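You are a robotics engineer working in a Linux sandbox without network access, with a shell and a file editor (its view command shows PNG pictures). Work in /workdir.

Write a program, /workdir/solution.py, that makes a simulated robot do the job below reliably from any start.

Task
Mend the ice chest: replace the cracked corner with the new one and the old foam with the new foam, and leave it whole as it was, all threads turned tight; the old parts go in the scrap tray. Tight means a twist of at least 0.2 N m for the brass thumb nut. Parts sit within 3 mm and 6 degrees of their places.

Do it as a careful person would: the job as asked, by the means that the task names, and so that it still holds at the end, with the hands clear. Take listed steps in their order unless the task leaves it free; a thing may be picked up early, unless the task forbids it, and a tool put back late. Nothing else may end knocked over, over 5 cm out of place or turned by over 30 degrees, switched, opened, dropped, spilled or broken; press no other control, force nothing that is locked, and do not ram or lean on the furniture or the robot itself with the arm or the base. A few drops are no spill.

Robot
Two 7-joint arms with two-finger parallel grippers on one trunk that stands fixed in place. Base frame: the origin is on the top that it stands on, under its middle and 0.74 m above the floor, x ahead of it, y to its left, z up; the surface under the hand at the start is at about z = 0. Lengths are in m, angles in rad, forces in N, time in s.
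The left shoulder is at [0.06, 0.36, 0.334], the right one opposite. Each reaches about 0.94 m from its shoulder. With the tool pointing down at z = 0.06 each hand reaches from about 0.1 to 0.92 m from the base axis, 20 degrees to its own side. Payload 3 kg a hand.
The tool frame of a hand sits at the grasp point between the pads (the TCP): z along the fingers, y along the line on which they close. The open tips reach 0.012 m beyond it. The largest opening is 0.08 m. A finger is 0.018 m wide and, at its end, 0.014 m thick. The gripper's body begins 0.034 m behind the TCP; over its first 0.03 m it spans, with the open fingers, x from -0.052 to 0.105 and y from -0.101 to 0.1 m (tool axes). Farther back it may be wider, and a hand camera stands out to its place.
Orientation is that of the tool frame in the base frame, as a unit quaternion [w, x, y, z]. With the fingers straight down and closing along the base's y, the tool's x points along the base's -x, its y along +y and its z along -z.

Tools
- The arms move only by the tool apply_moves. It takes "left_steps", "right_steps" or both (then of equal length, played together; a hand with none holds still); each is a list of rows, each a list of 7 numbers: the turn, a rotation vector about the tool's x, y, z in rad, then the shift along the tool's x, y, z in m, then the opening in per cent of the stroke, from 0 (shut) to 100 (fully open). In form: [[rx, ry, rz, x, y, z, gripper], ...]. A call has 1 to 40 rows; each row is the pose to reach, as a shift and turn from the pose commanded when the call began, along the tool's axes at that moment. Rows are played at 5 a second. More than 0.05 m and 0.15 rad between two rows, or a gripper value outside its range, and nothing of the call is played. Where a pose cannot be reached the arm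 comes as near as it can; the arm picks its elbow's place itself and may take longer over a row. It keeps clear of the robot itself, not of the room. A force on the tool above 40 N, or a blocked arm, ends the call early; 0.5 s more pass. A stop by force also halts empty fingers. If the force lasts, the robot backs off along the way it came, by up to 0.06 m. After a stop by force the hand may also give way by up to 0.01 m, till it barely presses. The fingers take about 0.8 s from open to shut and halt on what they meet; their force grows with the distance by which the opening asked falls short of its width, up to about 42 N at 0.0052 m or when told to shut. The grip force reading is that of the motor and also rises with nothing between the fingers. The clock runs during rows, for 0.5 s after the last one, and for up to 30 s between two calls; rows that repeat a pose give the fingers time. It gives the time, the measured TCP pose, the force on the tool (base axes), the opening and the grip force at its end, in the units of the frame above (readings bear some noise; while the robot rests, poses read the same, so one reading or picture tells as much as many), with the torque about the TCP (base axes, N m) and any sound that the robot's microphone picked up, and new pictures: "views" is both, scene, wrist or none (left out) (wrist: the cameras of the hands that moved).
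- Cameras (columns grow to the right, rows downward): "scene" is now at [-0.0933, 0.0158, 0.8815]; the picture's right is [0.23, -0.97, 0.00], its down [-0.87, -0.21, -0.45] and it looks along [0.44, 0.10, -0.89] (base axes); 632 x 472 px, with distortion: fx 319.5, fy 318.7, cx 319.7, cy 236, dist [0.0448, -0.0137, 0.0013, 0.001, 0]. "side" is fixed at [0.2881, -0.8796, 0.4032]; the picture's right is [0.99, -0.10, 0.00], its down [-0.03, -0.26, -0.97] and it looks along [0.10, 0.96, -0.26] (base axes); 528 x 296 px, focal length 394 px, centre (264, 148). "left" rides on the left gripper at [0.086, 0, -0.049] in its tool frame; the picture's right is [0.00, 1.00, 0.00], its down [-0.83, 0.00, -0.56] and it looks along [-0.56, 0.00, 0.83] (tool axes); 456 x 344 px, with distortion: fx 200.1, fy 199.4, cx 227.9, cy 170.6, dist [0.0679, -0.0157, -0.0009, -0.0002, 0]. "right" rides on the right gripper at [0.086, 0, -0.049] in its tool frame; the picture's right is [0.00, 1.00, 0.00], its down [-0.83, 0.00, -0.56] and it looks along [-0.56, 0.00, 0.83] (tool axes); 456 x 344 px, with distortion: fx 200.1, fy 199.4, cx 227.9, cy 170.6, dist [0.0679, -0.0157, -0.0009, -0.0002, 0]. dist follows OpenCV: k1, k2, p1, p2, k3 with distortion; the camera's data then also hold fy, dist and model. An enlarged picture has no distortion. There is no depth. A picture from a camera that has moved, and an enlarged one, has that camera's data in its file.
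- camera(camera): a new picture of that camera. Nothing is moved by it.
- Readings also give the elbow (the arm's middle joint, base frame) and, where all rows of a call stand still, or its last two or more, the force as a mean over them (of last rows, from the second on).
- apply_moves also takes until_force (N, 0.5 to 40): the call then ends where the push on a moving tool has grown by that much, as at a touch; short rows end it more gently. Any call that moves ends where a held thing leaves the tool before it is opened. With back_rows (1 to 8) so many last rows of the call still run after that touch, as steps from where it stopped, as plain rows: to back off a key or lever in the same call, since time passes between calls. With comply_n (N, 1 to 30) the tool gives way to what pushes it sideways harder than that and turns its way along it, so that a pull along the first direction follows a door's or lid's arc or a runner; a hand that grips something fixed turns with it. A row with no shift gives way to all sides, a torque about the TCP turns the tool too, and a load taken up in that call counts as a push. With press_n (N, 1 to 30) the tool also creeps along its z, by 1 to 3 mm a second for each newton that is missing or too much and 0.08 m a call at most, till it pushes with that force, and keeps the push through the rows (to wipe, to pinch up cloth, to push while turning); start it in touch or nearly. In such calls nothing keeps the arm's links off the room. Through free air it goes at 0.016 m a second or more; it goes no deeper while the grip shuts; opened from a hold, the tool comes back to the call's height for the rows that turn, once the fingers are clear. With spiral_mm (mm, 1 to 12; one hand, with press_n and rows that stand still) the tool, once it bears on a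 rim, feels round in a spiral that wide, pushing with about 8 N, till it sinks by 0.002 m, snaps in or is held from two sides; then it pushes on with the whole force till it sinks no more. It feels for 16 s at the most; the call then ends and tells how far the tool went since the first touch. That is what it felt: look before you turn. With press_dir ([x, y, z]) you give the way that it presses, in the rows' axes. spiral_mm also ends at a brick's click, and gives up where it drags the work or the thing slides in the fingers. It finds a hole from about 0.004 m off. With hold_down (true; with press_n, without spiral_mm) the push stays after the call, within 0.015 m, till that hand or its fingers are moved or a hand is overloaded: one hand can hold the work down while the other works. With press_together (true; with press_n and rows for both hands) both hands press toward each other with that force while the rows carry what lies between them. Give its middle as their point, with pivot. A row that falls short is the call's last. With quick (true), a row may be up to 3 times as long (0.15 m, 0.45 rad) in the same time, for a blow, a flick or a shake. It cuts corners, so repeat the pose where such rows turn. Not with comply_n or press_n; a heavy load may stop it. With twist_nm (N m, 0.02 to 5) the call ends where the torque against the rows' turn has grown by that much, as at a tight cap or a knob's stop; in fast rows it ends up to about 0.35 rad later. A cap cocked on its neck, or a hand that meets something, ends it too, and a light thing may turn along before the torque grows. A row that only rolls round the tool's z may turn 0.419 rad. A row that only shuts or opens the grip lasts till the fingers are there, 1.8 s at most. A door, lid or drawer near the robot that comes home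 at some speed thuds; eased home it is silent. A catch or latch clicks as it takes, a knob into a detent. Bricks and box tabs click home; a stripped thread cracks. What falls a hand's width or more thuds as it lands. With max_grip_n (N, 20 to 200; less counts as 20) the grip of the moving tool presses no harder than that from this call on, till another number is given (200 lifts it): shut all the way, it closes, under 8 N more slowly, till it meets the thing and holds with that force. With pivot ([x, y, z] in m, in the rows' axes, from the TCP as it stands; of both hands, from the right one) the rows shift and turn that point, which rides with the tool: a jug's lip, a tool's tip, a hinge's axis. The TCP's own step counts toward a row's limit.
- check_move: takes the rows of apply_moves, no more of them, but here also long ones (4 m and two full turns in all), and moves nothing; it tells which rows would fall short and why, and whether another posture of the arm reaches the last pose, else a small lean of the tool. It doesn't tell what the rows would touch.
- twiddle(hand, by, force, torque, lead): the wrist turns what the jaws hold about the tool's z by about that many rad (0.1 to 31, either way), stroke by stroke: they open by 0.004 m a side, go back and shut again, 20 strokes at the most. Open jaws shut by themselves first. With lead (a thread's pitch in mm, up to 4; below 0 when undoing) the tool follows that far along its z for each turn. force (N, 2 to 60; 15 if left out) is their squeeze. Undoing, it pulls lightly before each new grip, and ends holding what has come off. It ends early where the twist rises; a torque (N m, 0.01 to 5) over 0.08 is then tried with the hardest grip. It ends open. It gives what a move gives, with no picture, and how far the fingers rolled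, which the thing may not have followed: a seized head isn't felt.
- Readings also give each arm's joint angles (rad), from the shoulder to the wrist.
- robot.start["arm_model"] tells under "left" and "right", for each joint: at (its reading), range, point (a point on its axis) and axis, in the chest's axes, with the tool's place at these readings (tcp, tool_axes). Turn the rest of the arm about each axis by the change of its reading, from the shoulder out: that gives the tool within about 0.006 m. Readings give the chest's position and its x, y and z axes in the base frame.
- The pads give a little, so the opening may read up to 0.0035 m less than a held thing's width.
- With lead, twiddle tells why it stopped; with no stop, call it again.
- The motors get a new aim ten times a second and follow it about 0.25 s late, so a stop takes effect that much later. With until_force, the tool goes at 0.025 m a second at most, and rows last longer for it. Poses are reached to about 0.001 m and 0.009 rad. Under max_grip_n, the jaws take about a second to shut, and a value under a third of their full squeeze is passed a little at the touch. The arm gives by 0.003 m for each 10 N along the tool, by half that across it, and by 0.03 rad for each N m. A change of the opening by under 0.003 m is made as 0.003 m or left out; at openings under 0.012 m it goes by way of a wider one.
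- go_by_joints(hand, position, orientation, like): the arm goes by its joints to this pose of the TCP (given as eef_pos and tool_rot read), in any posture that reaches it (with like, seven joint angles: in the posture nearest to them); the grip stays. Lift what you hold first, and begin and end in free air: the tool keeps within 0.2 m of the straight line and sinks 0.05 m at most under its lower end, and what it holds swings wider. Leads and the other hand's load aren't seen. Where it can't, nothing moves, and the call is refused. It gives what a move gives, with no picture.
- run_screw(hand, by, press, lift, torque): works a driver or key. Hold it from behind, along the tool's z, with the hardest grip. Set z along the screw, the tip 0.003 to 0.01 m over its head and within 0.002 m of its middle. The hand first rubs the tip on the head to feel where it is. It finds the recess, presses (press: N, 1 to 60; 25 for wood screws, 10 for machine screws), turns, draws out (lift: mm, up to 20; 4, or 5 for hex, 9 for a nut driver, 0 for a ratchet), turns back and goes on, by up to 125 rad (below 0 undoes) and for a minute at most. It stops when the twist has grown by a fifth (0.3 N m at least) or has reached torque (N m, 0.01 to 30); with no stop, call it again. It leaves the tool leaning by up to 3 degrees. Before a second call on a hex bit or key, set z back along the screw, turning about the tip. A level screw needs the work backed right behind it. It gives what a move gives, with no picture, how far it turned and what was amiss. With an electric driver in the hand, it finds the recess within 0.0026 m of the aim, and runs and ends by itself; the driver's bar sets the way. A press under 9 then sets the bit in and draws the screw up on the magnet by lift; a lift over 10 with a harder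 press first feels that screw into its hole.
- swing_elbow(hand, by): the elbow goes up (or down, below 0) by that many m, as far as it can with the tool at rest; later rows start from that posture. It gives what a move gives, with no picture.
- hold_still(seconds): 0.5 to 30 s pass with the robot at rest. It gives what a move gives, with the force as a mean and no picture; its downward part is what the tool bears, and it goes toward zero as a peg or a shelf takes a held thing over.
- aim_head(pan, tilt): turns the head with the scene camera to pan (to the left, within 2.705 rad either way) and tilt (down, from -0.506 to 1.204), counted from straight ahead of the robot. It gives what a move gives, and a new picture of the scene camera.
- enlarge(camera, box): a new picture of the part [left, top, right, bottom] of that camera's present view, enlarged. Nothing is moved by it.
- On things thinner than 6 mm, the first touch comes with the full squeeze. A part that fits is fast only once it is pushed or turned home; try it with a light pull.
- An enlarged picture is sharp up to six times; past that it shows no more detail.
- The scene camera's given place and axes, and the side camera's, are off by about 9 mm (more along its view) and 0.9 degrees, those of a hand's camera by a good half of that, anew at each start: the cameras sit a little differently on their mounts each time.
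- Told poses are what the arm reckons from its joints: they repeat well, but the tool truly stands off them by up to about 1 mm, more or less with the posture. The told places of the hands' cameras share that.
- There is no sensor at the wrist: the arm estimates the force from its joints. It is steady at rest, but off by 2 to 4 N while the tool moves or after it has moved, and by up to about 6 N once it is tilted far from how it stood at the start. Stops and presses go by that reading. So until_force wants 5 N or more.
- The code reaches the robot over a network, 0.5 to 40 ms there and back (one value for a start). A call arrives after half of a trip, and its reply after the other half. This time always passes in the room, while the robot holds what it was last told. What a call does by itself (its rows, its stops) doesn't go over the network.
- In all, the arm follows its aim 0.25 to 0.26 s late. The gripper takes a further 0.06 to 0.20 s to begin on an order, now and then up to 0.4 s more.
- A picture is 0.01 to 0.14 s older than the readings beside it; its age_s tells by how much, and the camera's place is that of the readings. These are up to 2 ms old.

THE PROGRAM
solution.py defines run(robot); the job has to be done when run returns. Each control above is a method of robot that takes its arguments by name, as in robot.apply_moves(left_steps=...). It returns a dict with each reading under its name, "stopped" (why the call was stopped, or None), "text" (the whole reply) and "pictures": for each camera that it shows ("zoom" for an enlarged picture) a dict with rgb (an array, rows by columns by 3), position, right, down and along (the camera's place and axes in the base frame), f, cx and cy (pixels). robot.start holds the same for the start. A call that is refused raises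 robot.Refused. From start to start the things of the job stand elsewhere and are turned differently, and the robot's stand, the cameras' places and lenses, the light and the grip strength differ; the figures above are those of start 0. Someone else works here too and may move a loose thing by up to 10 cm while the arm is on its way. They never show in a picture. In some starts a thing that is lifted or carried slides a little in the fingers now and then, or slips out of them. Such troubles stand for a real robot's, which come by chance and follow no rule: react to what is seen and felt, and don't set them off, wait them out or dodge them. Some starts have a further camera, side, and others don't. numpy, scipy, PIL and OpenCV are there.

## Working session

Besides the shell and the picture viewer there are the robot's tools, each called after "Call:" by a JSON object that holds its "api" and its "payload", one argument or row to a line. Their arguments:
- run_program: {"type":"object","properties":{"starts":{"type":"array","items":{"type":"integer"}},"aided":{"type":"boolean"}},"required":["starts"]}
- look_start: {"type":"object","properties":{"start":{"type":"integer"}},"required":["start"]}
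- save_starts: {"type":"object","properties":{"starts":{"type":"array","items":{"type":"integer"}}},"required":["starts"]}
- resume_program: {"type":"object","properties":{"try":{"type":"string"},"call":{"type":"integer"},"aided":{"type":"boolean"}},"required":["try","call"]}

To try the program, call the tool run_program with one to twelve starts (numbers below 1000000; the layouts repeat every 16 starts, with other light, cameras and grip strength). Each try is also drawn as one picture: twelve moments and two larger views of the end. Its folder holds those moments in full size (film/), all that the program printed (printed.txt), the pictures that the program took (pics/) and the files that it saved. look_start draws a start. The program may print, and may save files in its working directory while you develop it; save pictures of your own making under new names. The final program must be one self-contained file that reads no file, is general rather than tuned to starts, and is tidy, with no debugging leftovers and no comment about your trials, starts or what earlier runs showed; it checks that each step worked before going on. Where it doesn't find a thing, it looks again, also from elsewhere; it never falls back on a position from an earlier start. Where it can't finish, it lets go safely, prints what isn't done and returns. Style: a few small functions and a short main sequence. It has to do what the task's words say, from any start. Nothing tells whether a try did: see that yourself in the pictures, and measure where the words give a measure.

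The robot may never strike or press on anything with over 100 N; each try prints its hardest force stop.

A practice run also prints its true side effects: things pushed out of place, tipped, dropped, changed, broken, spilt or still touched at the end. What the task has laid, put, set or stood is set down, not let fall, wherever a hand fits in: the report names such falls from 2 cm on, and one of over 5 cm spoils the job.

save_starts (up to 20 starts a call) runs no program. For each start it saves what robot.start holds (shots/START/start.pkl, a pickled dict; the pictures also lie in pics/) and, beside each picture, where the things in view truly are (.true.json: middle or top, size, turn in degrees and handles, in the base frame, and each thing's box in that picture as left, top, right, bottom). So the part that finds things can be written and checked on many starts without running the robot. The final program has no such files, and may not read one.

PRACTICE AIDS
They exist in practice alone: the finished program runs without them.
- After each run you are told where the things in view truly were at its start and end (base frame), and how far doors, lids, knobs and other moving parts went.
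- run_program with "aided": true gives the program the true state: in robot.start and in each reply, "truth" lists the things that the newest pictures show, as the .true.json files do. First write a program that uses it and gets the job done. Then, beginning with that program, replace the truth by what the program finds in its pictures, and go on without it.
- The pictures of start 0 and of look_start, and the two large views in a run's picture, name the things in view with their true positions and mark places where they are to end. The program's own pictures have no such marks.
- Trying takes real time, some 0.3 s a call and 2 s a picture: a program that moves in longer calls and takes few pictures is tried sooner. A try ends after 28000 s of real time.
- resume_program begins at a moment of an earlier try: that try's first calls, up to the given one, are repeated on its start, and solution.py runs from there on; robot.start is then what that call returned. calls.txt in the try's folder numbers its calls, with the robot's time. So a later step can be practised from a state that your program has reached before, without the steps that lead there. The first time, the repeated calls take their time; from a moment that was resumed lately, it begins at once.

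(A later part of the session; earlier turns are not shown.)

```bash
cd /workdir; wc -l src/*.py; cat src/a_geometry.py; cat src/b_shapes.py
```

```text
  191 src/a_geometry.py
   54 src/b_shapes.py
  217 src/c_vision.py
  205 src/d_hand.py
  779 src/e_job.py
 1446 total
"""Mend the ice chest: nuts and bar off, cracked corner and old foam to the scrap tray, new foam and
new corner in, bar and nuts back on and tight.

Every thing is found by matching its known shape to the edges in a picture. Lengths are in m, angles
in rad, and a pose is a 4 x 4 matrix in the base frame.
"""
import contextlib
import itertools

import cv2
import numpy as np
from scipy.optimize import least_squares
from scipy.spatial import ConvexHull
from scipy.spatial.transform import Rotation


class Trouble(Exception):
    """A step cannot be finished."""


# ---------------------------------------------------------------- poses

def shift(x=0.0, y=0.0, z=0.0):
    pose = np.eye(4)
    pose[:3, 3] = x, y, z
    return pose


def turn(x=0.0, y=0.0, z=0.0):
    """The pose that turns by the rotation vector (x, y, z)."""
    pose = np.eye(4)
    pose[:3, :3] = Rotation.from_rotvec([x, y, z]).as_matrix()
    return pose


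def turns(count):
    """So many poses, turned evenly round z."""
    return [turn(z=2 * np.pi * k / count) for k in range(count)]


def lying(*down):
    """The attitude in which that direction of a thing points down."""
    return turn(*Rotation.align_vectors([(0, 0, -1)], [down])[0].as_rotvec())


def directions(count):
    """So many unit vectors, spread evenly."""
    z, angle = np.linspace(-1, 1, 2 * count + 1)[1::2], 2.4 * np.arange(count)
    return np.column_stack([np.sqrt(1 - z * z) * np.cos(angle), np.sqrt(1 - z * z) * np.sin(angle), z])


def inv(pose):
    return np.linalg.inv(pose)


def carry(pose, points):
    return np.asarray(points) @ pose[:3, :3].T + pose[:3, 3]


def rotvec(pose):
    return Rotation.from_matrix(pose[:3, :3]).as_rotvec()


def heading(pose):
    """How far a nearly upright pose is turned about the vertical."""
    return np.arctan2(pose[..., 1, 0] - pose[..., 0, 1], pose[..., 0, 0] + pose[..., 1, 1])


def near(a, b, distance, angle=np.pi):
    """Whether two poses differ by no more than this."""
    return np.linalg.norm(a[:3, 3] - b[:3, 3]) <= distance and np.linalg.norm(rotvec(inv(a) @ b)) <= angle


def lean(pose):
    """How far a pose's z stands off the vertical."""
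    return np.arccos(np.clip(pose[..., 2, 2], -1, 1))


def nudged(pose, step, axes):
    """The pose shifted by step[:3] and turned about its origin by step[3:], both along the given axes."""
    place = pose[:3, 3]
    return shift(*(place + axes @ step[:3])) @ turn(*(axes @ step[3:6])) @ shift(*-place) @ pose


UP = np.array([0.0, 0.0, 1.0])
DOWN = turn(y=np.pi)  # the tool with its fingers straight down


# ---------------------------------------------------------------- shapes

def block(xs, ys, zs, radius=0.0, bevel=(0.0, 0.0)):
    """Corners of a box with rounded upright edges (one radius or four) and bevels at bottom and top."""
    points = []
    levels = [(zs[0], bevel[0]), (zs[0] + bevel[0], 0), (zs[1] - bevel[1], 0), (zs[1], bevel[1])]
    for k, r in enumerate(np.broadcast_to(radius, 4)):
        side = np.array([(1, 1), (-1, 1), (-1, -1), (1, -1)][k])
        corner = np.array([xs[int(side[0] > 0)], ys[int(side[1] > 0)]])
        for (z, inset), angle in itertools.product(levels, np.linspace(k, k + 1, 6) * np.pi / 2):
            arc = max(r - inset, 0) * np.array([np.cos(angle), np.sin(angle)])
            points.append([*(corner - side * max(r, inset) + arc), z])
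    return np.array(points)


def disc(radius, zs, bevel=(0.0, 0.0)):
    return block((-radius, radius), (-radius, radius), zs, radius, bevel)


def cut(points, low=(-1, -1, -1), high=(1, 1, 1)):
    return np.clip(points, low, high)


def hole(x, z, radius, facing):
    """Edge samples round the mouth of a hole in a face that looks up (1) or down (-1)."""
    angles = np.arange(16) * np.pi / 8
    return [[x + radius * c, radius * s, z, -s, c, 0, 0, 0, facing, 0, 0, facing, radius * np.pi / 8, 1]
            for c, s in zip(np.cos(angles), np.sin(angles))]


def hull_edges(hull, spacing):
    """Samples along the edges of a hull: point, direction, both face normals, length, sharpness."""
    samples = []
    for face, corners in enumerate(hull.simplices):
        for k, other in enumerate(hull.neighbors[face]):
            one, two = hull.equations[face, :3], hull.equations[other, :3]
            if other > face and one @ two < 0.999:
                a, b = hull.points[np.delete(corners, k)]
                length = np.linalg.norm(b - a)
                count = int(np.ceil(length / spacing))
                samples += [[*(a + (b - a) * (i + 0.5) / count), *((b - a) / length), *one, *two,
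                             length / count, one @ two < 0.5] for i in range(count)]
    return samples


class Shape:
    """A solid made of convex pieces, with samples along the edges that a camera may see."""

    def __init__(self, pieces, holes=(), spacing=0.002):
        self.pieces, self.holes = list(pieces), list(holes)
        hulls = [ConvexHull(np.unique(piece.round(7), axis=0)) for piece in pieces]
        self.planes = [np.unique(hull.equations.round(6), axis=0) for hull in hulls]
        self.corners = np.vstack([hull.points[hull.vertices] for hull in hulls])
        self.middle, self.size = (self.corners.min(0) + self.corners.max(0)) / 2, np.ptp(self.corners, axis=0)
        self.heart = (self.pieces[0].min(0) + self.pieces[0].max(0)) / 2  # the middle of its main piece
        edges = np.array([sample for hull in hulls for sample in hull_edges(hull, spacing)])
        point, one, two = edges[:, :3], 4e-4 * edges[:, 6:9], 4e-4 * edges[:, 9:12]
        seam = (self.gap(point + one + two) > 0) & (
            (self.gap(point + one - two) < 0) | (self.gap(point - one + two) < 0))
        self.edges = np.vstack([edges[~seam], np.reshape(holes, (-1, 14))])

    def gap(self, points):
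        """Roughly how far the points lie outside the solid; negative inside."""
        return np.min([(points @ p[:, :3].T + p[:, 3]).max(1) for p in self.planes], axis=0)

    def meets(self, other, pose, margin):
        """Whether another solid, which has that pose in this one's frame, comes within the margin of it."""
        own = carry(inv(pose), self.edges[:, :3])
        if (abs(other.middle.clip(own.min(0), own.max(0)) - other.middle) > other.size / 2 + margin).any():
            return False
        return min(other.gap(own).min(), self.gap(carry(pose, other.corners)).min()) < margin

    def resting(self, attitude):
        """The pose in which the solid lies in that attitude on the level plane, with its middle over the origin."""
        x, y, _ = carry(attitude, self.middle)
        return shift(-x, -y, -carry(attitude, self.corners)[:, 2].min()) @ attitude

    def hides(self, points, eye):
        """Which of the points this solid hides from the eye."""
        hidden = np.zeros(len(points), bool)
        for p in self.planes:
            outside, rate = points @ p[:, :3].T + p[:, 3] + 2e-4, (eye - points) @ p[:, :3].T
            crossing = -outside / np.where(rate == 0, 1e-12, rate)
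            enters, leaves = np.where(rate < 0, crossing, 0).max(1), np.where(rate >= 0, crossing, 1).min(1)
            hidden |= np.maximum(enters, 0) < np.minimum(leaves, 1)
        return hidden

    def outline(self, pose, view):
        """Points, directions and lengths of the silhouette and the sharp edges that the view shows."""
        eye = carry(inv(pose), view.eye)
        sight = eye - self.edges[:, :3]
        one, two = ((self.edges[:, k:k + 3] * sight).sum(1) > 0 for k in (6, 9))
        edges = self.edges[(one != two) | (one & two & (self.edges[:, 13] > 0))]
        edges = edges[~self.hides(edges[:, :3], eye)]
        edges = edges[view.shows(carry(pose, edges[:, :3]))]
        return edges[:, :3], edges[:, 3:6], edges[:, 12]


def joined(placed):
    """One shape from (shape, pose) pairs."""
    return Shape([carry(pose, piece) for shape, pose in placed for piece in shape.pieces], spacing=0.003)


def corner_wall(zs):
    """The pieces of the rounded L-shaped wall that the pocket and the corner's skirt both have."""
    rims = [[(-0.0205, -0.0105 - r)] + [(0.0105 + r * np.sin(a), -0.0105 - r * np.cos(a))
                                        for a in np.linspace(0, np.pi / 2, 4)] + [(0.0105 + r, 0.0205)]
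            for r in (0.010, 0.014)]
    return [np.array([(*xy, z) for rim in rims for xy in rim[k:k + 2] for z in zs]) for k in range(5)]


# The chest's frame lies on the bench under its middle, with the broken corner at +x, -y.
DECK = 0.152  # height of the upturned bottom of the chest
STUDS = [shift(0.0439, -0.0611, DECK), shift(0.1061, 0.0011, DECK)]
NUT_SEATS = [stud @ shift(z=0.012) for stud in STUDS]
THREAD = 0.006  # how far above its seat a nut leaves the thread
BAR_SEAT = shift(0.075, -0.03, DECK + 0.003) @ turn(z=np.pi / 4)
CORNER_SEAT = shift(0.1105, -0.0655, DECK)
FOAM_SEAT = shift(0.1105, -0.0655, 0.116)

BAND = block((-0.135, 0.135), (-0.09, 0.09), (0.106, DECK), 0.014, (0, 0.0015))
FOOT = block((-0.024, 0.024), (-0.024, 0.024), (DECK, 0.178), 0.013, (0, 0.002))
CHEST = Shape([cut(BAND, high=(1, 1, 0.116)), cut(BAND, (-1, -1, 0.116), (0.09, 1, 1)),
               cut(BAND, (0.09, -0.045, 0.116))]
              + [carry(FOAM_SEAT, piece) for piece in corner_wall((0, 0.01))]
              + [FOOT + (0.1095 * x, 0.064 * y, 0) for x, y in ((1, 1), (-1, 1), (-1, -1))]
              + [carry(stud, piece) for stud in STUDS
                 for piece in (disc(0.008, (0, 0.003)), disc(0.003, (0.003, 0.021), (0, 0.0013)))])
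NUT = Shape([disc(0.012, (0, 0.012))], hole(0, 0.012, 0.004, 1) + hole(0, 0, 0.004, -1))
BAR = Shape([block((-0.055, 0.055), (-0.0078, 0.0078), (0, 0.009))],
            sum((hole(x, z, 0.004, up) for x in (-0.044, 0.044) for z, up in ((0, -1), (0.009, 1))), []))
FOAM = Shape([block((-0.02, 0.02), (-0.02, 0.02), (0, 0.056), 0.009, (0.003, 0.003))])
TONGUE = [(x, y, z) for x, half in ((0.02, 0.016), (0.0615, 0.0125)) for y in (-half, half) for z in (0, 0.003)]
CORNER = Shape([block((-0.0245, 0.0245), (-0.0245, 0.0245), (0, 0.025), (0, 0, 0, 0.014), (0, 0.001)),
                carry(turn(z=0.75 * np.pi), TONGUE)] + corner_wall((-0.026, 0)))
TRAY = Shape([block((-0.097, 0.097), (-0.0595, 0.0595), (0, 0.004), 0.007)]
             + [carry(half, wall) for half in turns(2) for wall in (
                 block((0.097, 0.1), (-0.056, 0.056), (0, 0.03)), block((-0.094, 0.094), (0.0595, 0.0625), (0, 0.03)))])
POST = block((-0.018, 0.018), (-0.018, 0.018), (0.004, 0.058), 0.008, (0, 0.002))
STAND = Shape([block((-0.097, 0.097), (-0.032, 0.032), (0, 0.004)), POST + (0.059, 0, 0), POST - (0.045, 0, 0)])
BENCH = Shape([block((-1, 1), (-1, 1), (-0.5, 0))], spacing=1)
BODY = Shape([block((-0.137, 0.137), (-0.092, 0.092), (0, 0.106), 0.014),  # of the chest, with handles and latch
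              block((-0.15, 0.15), (-0.044, 0.044), (0.055, 0.09)), block((-0.018, 0.018), (-0.1, 0), (0.015, 0.055))],
             spacing=0.01)
ARM_FOOT = Shape([disc(0.08, (0, 0.3))], spacing=0.05)
TRUNK = Shape([disc(0.04, (0, 0.3))], spacing=0.05)
# The leaflet leans back behind the tray; its frame lies under the tray's middle, along the base's axes.
LEAFLET = Shape([np.array([(x, y, z) for x, z in ((0.075, 0), (0.27, 0), (0.27, 0.27)) for y in (-0.27, 0.27)])],
                spacing=0.1)
FINGER = Shape([block((-0.009, 0.009), (0, 0.014), (-0.01, 0.012)),
                np.vstack([block((-0.009, 0.009), (0.002, 0.015), (-0.01, -0.009)),
                           block((-0.011, 0.011), (0.012, 0.028), (-0.036, -0.026))])], spacing=0.004)
PALM = Shape([block((-0.053, 0.036), (-0.105, 0.105), (-0.16, -0.031)),
              block((0.036, 0.109), (-0.02, 0.02), (-0.1, -0.029))], spacing=0.015)
WRIST = Shape([block((-0.06, 0.16), (-0.09, 0.09), (-0.3, -0.15), 0.05)], spacing=0.03)  # x toward the shoulder
```

```bash
cd /workdir; cat src/c_vision.py
```

```text
# ---------------------------------------------------------------- seeing

# How far off a pose may be, along and about x, y and z: that of a thing on a known level, of the same through
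# a camera that is off, of one that may be leaning on something, and (in the tool's axes) of one between the pads.
FLAT = (0.01, 0.01, 0, 0, 0, 0.1)
SEEMING = (0.015, 0.015, 0.015, 0.015, 0.015, 0.1)
ASKEW = (0.01, 0.01, 0.01, 0.25, 0.25, 0.15)
IN_HAND = (0.004, 0.0005, 0.004, 0.01, 0.15, 0.01)


class View:
    """An enlarged picture, the pose of its camera, and the (shape, pose) pairs that block its sight."""

    def __init__(self, picture, correction=np.eye(4), blockers=()):
        self.rgb, self.f = picture['rgb'], picture['f']
        self.centre = np.array([picture['cx'], picture['cy']])
        self.told, self.blockers = camera_pose(picture), list(blockers)
        self.pose = self.told @ correction
        self.shade = np.log(cv2.GaussianBlur(self.rgb.astype(np.float32), (0, 0), 0.8) + 25)

    @property
    def eye(self):
        return self.pose[:3, 3]

    def pixels(self, points, pose=None):
        local = carry(inv(self.pose if pose is None else pose), points)
        return self.centre + self.f * local[..., :2] / np.maximum(local[..., 2:], 1e-3)

    def grain(self, points):
        """The size of a pixel at the points."""
        return carry(inv(self.pose), points)[..., 2] / self.f

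    def shows(self, points):
        pixels = self.pixels(points)
        seen = ((pixels > 3) & (pixels < np.array(self.rgb.shape[1::-1]) - 4)).all(1)
        for shape, pose in self.blockers:
            seen &= ~shape.hides(carry(inv(pose), points), carry(inv(pose), self.eye))
        return seen

    def flatten(self, points, height):
        """Where the lines of sight through the points meet the level plane at that height."""
        return self.eye + (points - self.eye) * (height - self.eye[2]) / (points[..., 2:] - self.eye[2])

    def levelled(self, pose, point):
        """The pose, set upright on the bench so that this point of its frame stays where it is seen."""
        return shift(*self.flatten(carry(pose, point), point[2])) @ turn(z=heading(pose)) @ shift(*-point)

    def raised(self, pose, point, level):
        """The pose, brought along the line of sight till this point of its frame is no lower than the level."""
        point = carry(pose, point)
        return shift(*(self.flatten(point, max(level, point[2])) - point)) @ pose

    def plan(self, image, middle, half, cell):
        """The image as a map of the level plane through middle; rows run along y, columns along x."""
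        x, y = np.meshgrid(*[np.arange(-half, half + 1) * cell] * 2)
        blur = max(0.3, 0.5 * cell / self.grain(middle))
        return sample(cv2.GaussianBlur(image, (0, 0), blur), self.pixels(middle + np.dstack([x, y, 0 * x])))


def camera_pose(picture):
    pose = shift(*picture['position'])
    pose[:3, :3] = Rotation.from_matrix(np.transpose([picture[k] for k in ('right', 'down', 'along')])).as_matrix()
    return pose


def sample(image, pixels):
    return cv2.remap(image, pixels.astype(np.float32), None, cv2.INTER_LINEAR, borderMode=cv2.BORDER_REPLICATE)


def edge_matches(shape, pose, view, reach):
    """For each visible edge sample: its point, its normal in the picture, the pixel of the likeliest
    edge within reach, how clear that edge is (0 to 1), and the sample's length."""
    points, directions, lengths = shape.outline(pose, view)
    if len(points) < 8:
        return np.zeros((1, 3)), np.zeros((1, 2)), np.zeros((1, 2)), np.zeros(1), np.ones(1)
    placed = carry(pose, points)
    pixels = view.pixels(placed)
    along = view.pixels(carry(pose, points + 1e-4 * directions)) - pixels
    along /= np.linalg.norm(along, axis=1, keepdims=True) + 1e-9
    normals = along[:, ::-1] * (1, -1)
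    span = np.clip(reach / view.grain(placed), 2, 40)
    steps = np.arange(-np.ceil(span.max()) - 2, np.ceil(span.max()) + 2.1, 0.5)
    lines = pixels[:, None] + steps[:, None] * normals[:, None]
    profile = np.mean([sample(view.shade, lines + k * along[:, None]) for k in (-2, 0, 2)], axis=0)
    steps, slope = steps[2:-2], np.linalg.norm(profile[:, 4:] - profile[:, :-4], axis=2)
    peak = (slope >= np.roll(slope, 1, 1)) & (slope >= np.roll(slope, -1, 1)) & (abs(steps) <= span[:, None])
    merit = peak * np.sqrt(slope) * np.exp(-(steps / span[:, None]) ** 2)
    rows, best = np.arange(len(points)), merit.argmax(1).clip(1, len(steps) - 2)
    before, top, after = (slope[rows, best + k] for k in (-1, 0, 1))
    offset = steps[best] + 0.25 * np.clip((after - before) / (2 * top - before - after + 1e-9), -1, 1)
    clarity = np.clip((top - 0.02) / 0.06, 0, 1) * (merit.max(1) > 0)
    return points, normals, pixels + offset[:, None] * normals, clarity, lengths


def support(shape, pose, view):
    """The share and the length of the shape's visible outline that lies on an edge in the picture. The length
    counts only so far as the edges run in more than one direction."""
    tolerance = max(0.0008, 1.5 * view.grain(pose[:3, 3]))
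    points, normals, found, clarity, lengths = edge_matches(shape, pose, view, 2 * tolerance)
    placed = carry(pose, points)
    miss = np.linalg.norm(view.pixels(placed) - found, axis=1) * view.grain(placed)
    borne = lengths * clarity * np.exp(-(miss / tolerance) ** 2)
    across = max(np.linalg.eigvalsh(normals.T * borne @ normals)[0], 0)
    return borne.sum() / lengths.sum(), min(borne.sum(), 4.5 * across)


def fit(shape, pose, views, slack, reach=0.004, axes=np.eye(3), mount=np.zeros(6)):
    """Moves the pose till the shape's edges lie on those of the views. slack tells how far it may be off,
    along and about the axes, and mount the same for the camera, whose pose is corrected in the views."""
    spread = np.concatenate([slack, mount])
    free, first, x = spread > 0, [view.pose for view in views], np.zeros(np.count_nonzero(spread))

    def poses(values):
        step = np.zeros(12)
        step[free] = values * spread[free]
        return nudged(pose, step[:6], axes), [start @ shift(*step[6:9]) @ turn(*step[9:]) for start in first]

    def misses(values):
        moved, cameras = poses(values)
        return np.concatenate([((view.pixels(carry(moved, points), camera) - found) * normals).sum(1) * scale
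                               for view, camera, (points, normals, found, scale) in zip(views, cameras, matches)]
                              + [values])

    def loss(squares):
        tame = 1 / (1 + squares)
        terms = weights * np.array([np.log1p(squares), tame, -tame ** 2])
        terms[:, -len(x):] = squares[-len(x):], np.ones(len(x)), np.zeros(len(x))
        return terms

    for span in np.geomspace(reach, 0.001, 5):
        moved, matches, weights = poses(x)[0], [], []
        for view in views:
            points, normals, found, clarity, lengths = edge_matches(shape, moved, view, span)
            grain = view.grain(carry(moved, points))
            matches.append((points, normals, found, grain / np.maximum(span / 3, 0.7 * grain)))
            weights.append(clarity * lengths / 0.004)
        weights = np.concatenate(weights + [np.ones(len(x))])
        x = least_squares(misses, x, loss=loss, max_nfev=12).x
        for view, camera in zip(views, poses(x)[1]):
            view.pose = camera
    return poses(x)[0]


def likeness(shade, colours):
    """How like one of the colours each pixel is, from 0 to 1; hue counts for more than brightness."""
    miss = shade[..., None, :] - np.log(np.array(colours, np.float32).reshape(-1, 3) + 25)
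    brighter = miss.mean(-1)
    return np.exp(-((miss - brighter[..., None]) ** 2).sum(-1) / 0.14 ** 2 - (brighter / 0.6) ** 2).max(-1)


def credit(shape, pose, view, colour):
    """From 0 to 1, how surely the view shows the shape there: by its edges, if enough of them are in sight
    and the colour just inside them is right."""
    share, length = support(shape, pose, view)
    if length == 0:
        return 0.0
    points = carry(pose, 0.85 * shape.outline(pose, view)[0] + 0.15 * shape.middle)
    tint = likeness(sample(view.shade, view.pixels(points)[None]), colour).mean()
    return share * min(1, tint / 0.12) * min(1, length / shape.size.sum())


def likeliest(matches, least=0.0):
    """The best of the (credit, pose) pairs, of which no more are drawn once one is plain; no pose if none has
    the least credit."""
    best = least, None
    for match in matches:
        best = max(best, match, key=lambda pair: pair[0])
        if best[0] > 0.84:
            break
    return best


def blobs(view, colour, width):
    """Points on the lines of sight to patches of that colour and width (in pixels), the clearest first."""
    scale = min(1, 16 / width)
    like = cv2.resize(likeness(view.shade, colour), None, fx=scale, fy=scale, interpolation=cv2.INTER_AREA)
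    merit = cv2.GaussianBlur(like, (0, 0), width * scale / 4) - cv2.GaussianBlur(like, (0, 0), width * scale * 0.8)
    rows, columns = np.nonzero((merit == cv2.dilate(merit, np.ones((15, 15)))) & (merit > 0.06))
    rays = ((np.column_stack([columns, rows]) + 0.5) / scale - view.centre) / view.f
    return carry(view.pose, np.column_stack([rays, np.ones(len(rays))]))[np.argsort(-merit[rows, columns])]


def edge_map(view, middle, half, cell):
    """A map of the edges round middle, as the cosine and sine of twice their direction."""
    image = view.plan(view.shade, middle, half, cell)
    dx, dy = (cv2.Sobel(image, cv2.CV_32F, *order, scale=0.25) for order in ((1, 0), (0, 1)))
    power = (dx * dx + dy * dy).sum(2, keepdims=True) + 0.1 ** 2
    return cv2.GaussianBlur(np.dstack([(dy * dy - dx * dx).sum(2), -2 * (dx * dy).sum(2)]) / power, (0, 0), 1)


def search(shape, rests, view, place, radius, coarse=False):
    """Likely poses, the best first, for the shape within radius of place and lying in one of the poses rests,
    or only roughly so if the search is coarse."""
    size, (cells, tried, slack) = shape.size.max(), (35, 24, ASKEW) if coarse else (70, 6, FLAT)
    cell, guesses = max(size / cells, radius / 80), []
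    wide, far = int(1.1 * size / cell), int(radius / cell) + 1
    height = np.mean([np.quantile(carry(rest, shape.corners)[:, 2], 0.7) for rest in rests])
    middle = np.array([place[0], place[1], height])
    edges = edge_map(view, middle, wide + far, cell)
    for rest in rests:
        pose = shift(place[0], place[1]) @ rest
        points, directions, lengths = shape.outline(pose, view)
        if len(points) < 8:
            continue
        flat = view.flatten(carry(pose, points), height)
        along = view.flatten(carry(pose, points + 1e-4 * directions), height) - flat
        angle = 2 * np.arctan2(along[:, 1], along[:, 0])
        column, row = np.clip(np.rint((flat - middle)[:, :2] / cell), -wide, wide).astype(int).T + wide
        pattern = np.zeros((2 * wide + 1, 2 * wide + 1, 2), np.float32)
        np.add.at(pattern, (row, column), lengths[:, None] * np.column_stack([np.cos(angle), np.sin(angle)]))
        _, score, _, spot = cv2.minMaxLoc(cv2.matchTemplate(edges, pattern, cv2.TM_CCORR))
        guesses.append((score / np.sqrt(lengths.sum()), shift(*(np.array(spot) - far) * cell) @ pose))
    guesses.sort(key=lambda guess: -guess[0])
    poses = [fit(shape, guess, [view], slack, 3 * cell) for _, guess in guesses[:tried]]
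    return sorted(poses, key=lambda pose: -np.prod(support(shape, pose, view)))
```

```bash
cd /workdir; cat src/d_hand.py
```

```text
# ---------------------------------------------------------------- the robot

TRAVEL = 0.25  # height of the TCP at which the hand passes over everything
TOUCH = 12  # force that ends a move toward something, in N


def around(place, half):
    """The corners of a cube round a place."""
    return np.asarray(place) + half * np.array(list(itertools.product((-1, 1), repeat=3)))


def enlarged(robot, camera, lens, pose, points):
    """A picture from the camera at that pose, enlarged to the box round the points."""
    local = carry(inv(pose), points)
    rays = local[:, :2] / np.maximum(local[:, 2:], 0.02)
    bulge = 1 + lens.get('dist', [0])[0] * np.minimum((rays ** 2).sum(1, keepdims=True), 1.5)
    pixels = (lens['cx'], lens['cy']) + lens['f'] * rays * bulge
    size = np.array(lens['rgb'].shape[1::-1])
    low = np.clip(pixels.min(0), 0, size - 40)
    box = [int(edge) for edge in (*low, *np.clip(pixels.max(0), low + 40, size))]
    return robot.enlarge(camera=camera, box=box)['pictures']['zoom']


def high(pose):
    """The pose, raised to the height for travelling."""
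    return shift(z=max(TRAVEL - pose[2, 3], 0)) @ pose


def standoff(pose):
    """The pose from which the hand looks at what it will grip, or has gripped, at that pose."""
    return shift(z=0.04) @ pose @ shift(z=-0.03)


class Head:
    """The scene camera, aimed at the bench."""

    def __init__(self, robot):
        self.robot, self.correction = robot, np.eye(4)
        self.lens = robot.aim_head(pan=0.05, tilt=1.17)['pictures']['scene']

    def look(self, points, blockers):
        picture = enlarged(self.robot, 'scene', self.lens, camera_pose(self.lens) @ self.correction, points)
        return View(picture, self.correction, blockers)


class Hand:
    """One arm with its gripper and its camera."""

    def __init__(self, robot, side):
        self.robot, self.side, self.sign = robot, side, 1 if side == 'left' else -1
        self.read(robot.start)
        self.shoulder = np.array(robot.start['arm_model'][side]['point'][0][:2])
        self.opening = min(self.width, 0.08)
        self.lens = robot.start['pictures'][side]
        self.mount = inv(self.pose) @ camera_pose(self.lens)
        self.correction, self.calibrated = np.eye(4), False
        self.load = []  # the shape of what it holds, with its pose in the tool frame
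        self.spurned = []  # tool poses that it has failed to get to, or to grip at

    def read(self, reply):
        """Takes in the readings of a reply, and gives the reason for its stop, if any."""
        w, x, y, z = reply[self.side + '_tool_rot']
        self.pose = shift(*reply[self.side + '_eef_pos']) @ turn(*Rotation.from_quat([x, y, z, w]).as_rotvec())
        self.width = reply[self.side + '_grip_width']
        self.roll = self.sign * (reply[self.side + '_joint angles'][6] + np.pi / 4)
        return reply.get('stopped') or ''

    def polar(self, pose):
        """A tool pose as distance and bearing from the shoulder, height, and the wrist's roll off its middle."""
        x, y = (pose[..., :2, 3] - self.shoulder).T
        roll, least = heading(pose @ DOWN) - np.arctan2(y, x) + self.sign * np.pi / 4, self.roll / 7 - np.pi
        return np.array([np.hypot(x, y), np.arctan2(y, x), pose[..., 2, 3], (roll - least) % (2 * np.pi) + least])

    def upright(self, reach, bearing, height, roll):
        """The tool pose, fingers down, that has these polar values."""
        x, y = self.shoulder + reach * np.array([np.cos(bearing), np.sin(bearing)])
        return shift(x, y, height) @ turn(z=bearing + roll - self.sign * np.pi / 4) @ DOWN

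    def over(self, place, height, roll):
        """The upright tool pose over a place, or as near to it as the arm comes with ease."""
        reach, bearing, _, _ = self.polar(shift(*place) @ DOWN)
        return self.upright(np.clip(reach, 0.34, 0.72), bearing, height, roll)

    def strain(self, poses):
        """How awkward the tool poses are for this arm; infinite where one is plainly out of reach."""
        tilt, roll, wrist = lean(poses @ DOWN), self.polar(poses)[3], self.polar(poses @ shift(z=-0.21))[0]
        lowest = (poses[..., 2, :3] @ PALM.corners.T).min(-1) + poses[..., 2, 3]
        reached = (tilt < 1.1) & (abs(roll) < 2.7) & (wrist > 0.27) & (wrist < 0.8) & (lowest > 0)
        return np.where(reached, 2 * tilt + 2 * np.maximum(tilt - 0.5, 0) + (roll / 2.6) ** 4, np.inf)

    def path(self, goals, step, angle):
        """Poses from the present one through the goals, round the shoulder and within the wrist's range."""
        poses = [self.pose]
        for goal in goals:
            a, b = self.polar(poses[-1]), self.polar(goal)
            lean_a, lean_b = (rotvec(inv(self.upright(*p)) @ pose) for p, pose in ((a, poses[-1]), (b, goal)))
            span = np.linalg.norm((b - a)[:3] * (1, max(a[0], b[0]), 1))
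            swing = abs(b[1] + b[3] - a[1] - a[3]) + np.linalg.norm(lean_b - lean_a)
            count = int(max(span / step, swing / angle)) + 1
            poses += [self.upright(*(a + (b - a) * s)) @ turn(*(lean_a + (lean_b - lean_a) * s))
                      for s in np.arange(1, count + 1) / count]
        return poses[1:]

    def rows(self, poses):
        """The poses as rows from the present one, with turns that run on past half a circle."""
        rows = [[0.0] * 7]
        for pose in poses:
            step = inv(self.pose) @ pose
            short = rotvec(step)
            long = short * (1 - 2 * np.pi / max(np.linalg.norm(short), 1e-6))
            swing = min(short, long, key=lambda vector: np.linalg.norm(vector - rows[-1][:3]))
            rows.append([*swing.tolist(), *step[:3, 3].tolist(), self.opening / 0.0008])
        return {self.side + '_steps': rows[1:]}

    def reaches(self, *goals):
        try:
            return 'fall short' not in self.robot.check_move(**self.rows(self.path(goals, 0.2, 0.6)))['text']
        except self.robot.Refused:
            return False

    def go(self, *goals, step=0.04, **limits):
        """Moves through the goals, and tells whether it got to the last one without a stop."""
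        poses = self.path(goals, step, 0.11) + [goals[-1]]
        for batch in (poses[first:first + 20] for first in range(0, len(poses), 20)):
            stop = self.read(self.robot.apply_moves(**self.rows(batch), **limits))
            if stop or not near(self.pose, batch[-1], 0.006, 0.035):
                return False
        return True

    def travel(self, goal):
        """Goes up, across and down to the goal, or straight to one that is near by."""
        if near(self.pose, goal, 0.06, 0.2):
            return self.go(goal)
        return self.go(high(self.pose), high(goal), goal)

    def swing(self, bearing):
        """Takes the arm high and round its shoulder to that bearing, with the elbow upright."""
        self.go(high(self.pose))
        now = self.polar(self.pose)[1]
        for angle in np.linspace(now, bearing, int(abs(bearing - now) / 1.2) + 2):
            pose = self.upright(0.52 if abs(angle) > 2 else 0.4, angle, 0.45, 0)
            with contextlib.suppress(self.robot.Refused):
                self.read(self.robot.go_by_joints(
                    hand=self.side, position=pose[:3, 3].tolist(),
                    orientation=np.roll(Rotation.from_matrix(pose[:3, :3]).as_quat(), 1).tolist(),
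                    like=[float(-self.sign * angle), -0.3, 0, 2.2, 0, 1.2, -0.8]))

    def go_home(self):
        """Takes the arm to the posture from which it gets everywhere best, and tells whether it was elsewhere."""
        away = not near(self.pose, self.upright(0.4, -0.8 * self.sign, 0.45, 0), 0.02, 0.2)
        if away:
            self.swing(-0.8 * self.sign)
        return away

    @property
    def stowed(self):
        return abs(self.polar(self.pose)[1]) > 2.2

    @property
    def holding(self):
        return self.opening == 0 and self.width > 0.0015

    def jaws(self, opening, force=200):
        self.opening = opening
        self.read(self.robot.apply_moves(**self.rows([self.pose] * 3), max_grip_n=force))

    def twiddle(self, **how):
        """Turns a nut and gives the reason for the stop, if any. Unless the nut has come off, the hand ends open
        and rolled as it began."""
        start, stop = self.pose, self.read(self.robot.twiddle(hand=self.side, force=40, **how))
        self.opening = 0 if 'come off' in stop else max(self.width, 0.036)
        if self.opening:
            self.go(shift(*(self.pose - start)[:3, 3]) @ start)
        return stop

    def let_go(self, opening):
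        """Opens the fingers and draws back to where the camera sees what they held."""
        self.jaws(min(max(opening, self.width + 0.008), 0.08))
        self.load = []
        self.go(self.pose @ shift(z=-0.03), standoff(self.pose))

    def fingers(self, opening):
        return [(FINGER, half @ shift(y=opening / 2)) for half in turns(2)] + self.load

    def clears(self, pose, opening, solids, margin=0.0):
        """Whether the hand at that pose, with its load, keeps that far from the (shape, pose) pairs."""
        x, y, _ = carry(inv(pose), [*self.shoulder, pose[2, 3]])
        limbs = self.fingers(opening) + [(PALM, np.eye(4)), (WRIST, turn(z=np.arctan2(y, x)))]
        return not any(limb.meets(shape, inv(pose @ offset) @ where, margin)
                       for shape, where in solids for limb, offset in limbs)

    def in_the_way(self, pose):
        """What hides things from its camera, of the hand at that pose."""
        return [(shape, pose @ offset) for shape, offset in self.fingers(self.width)]

    def would_see(self, pose, points, blockers):
        """The share of the points that its camera would show, with the hand at that pose."""
        view = View(self.lens, blockers=blockers + self.in_the_way(pose))
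        view.pose = pose @ self.mount
        return view.shows(points).mean()

    def look(self, points, blockers):
        picture = enlarged(self.robot, self.side, self.lens, self.pose @ self.mount, points)
        self.pose = camera_pose(picture) @ inv(self.mount)
        return View(picture, self.correction, blockers + self.in_the_way(self.pose))
```

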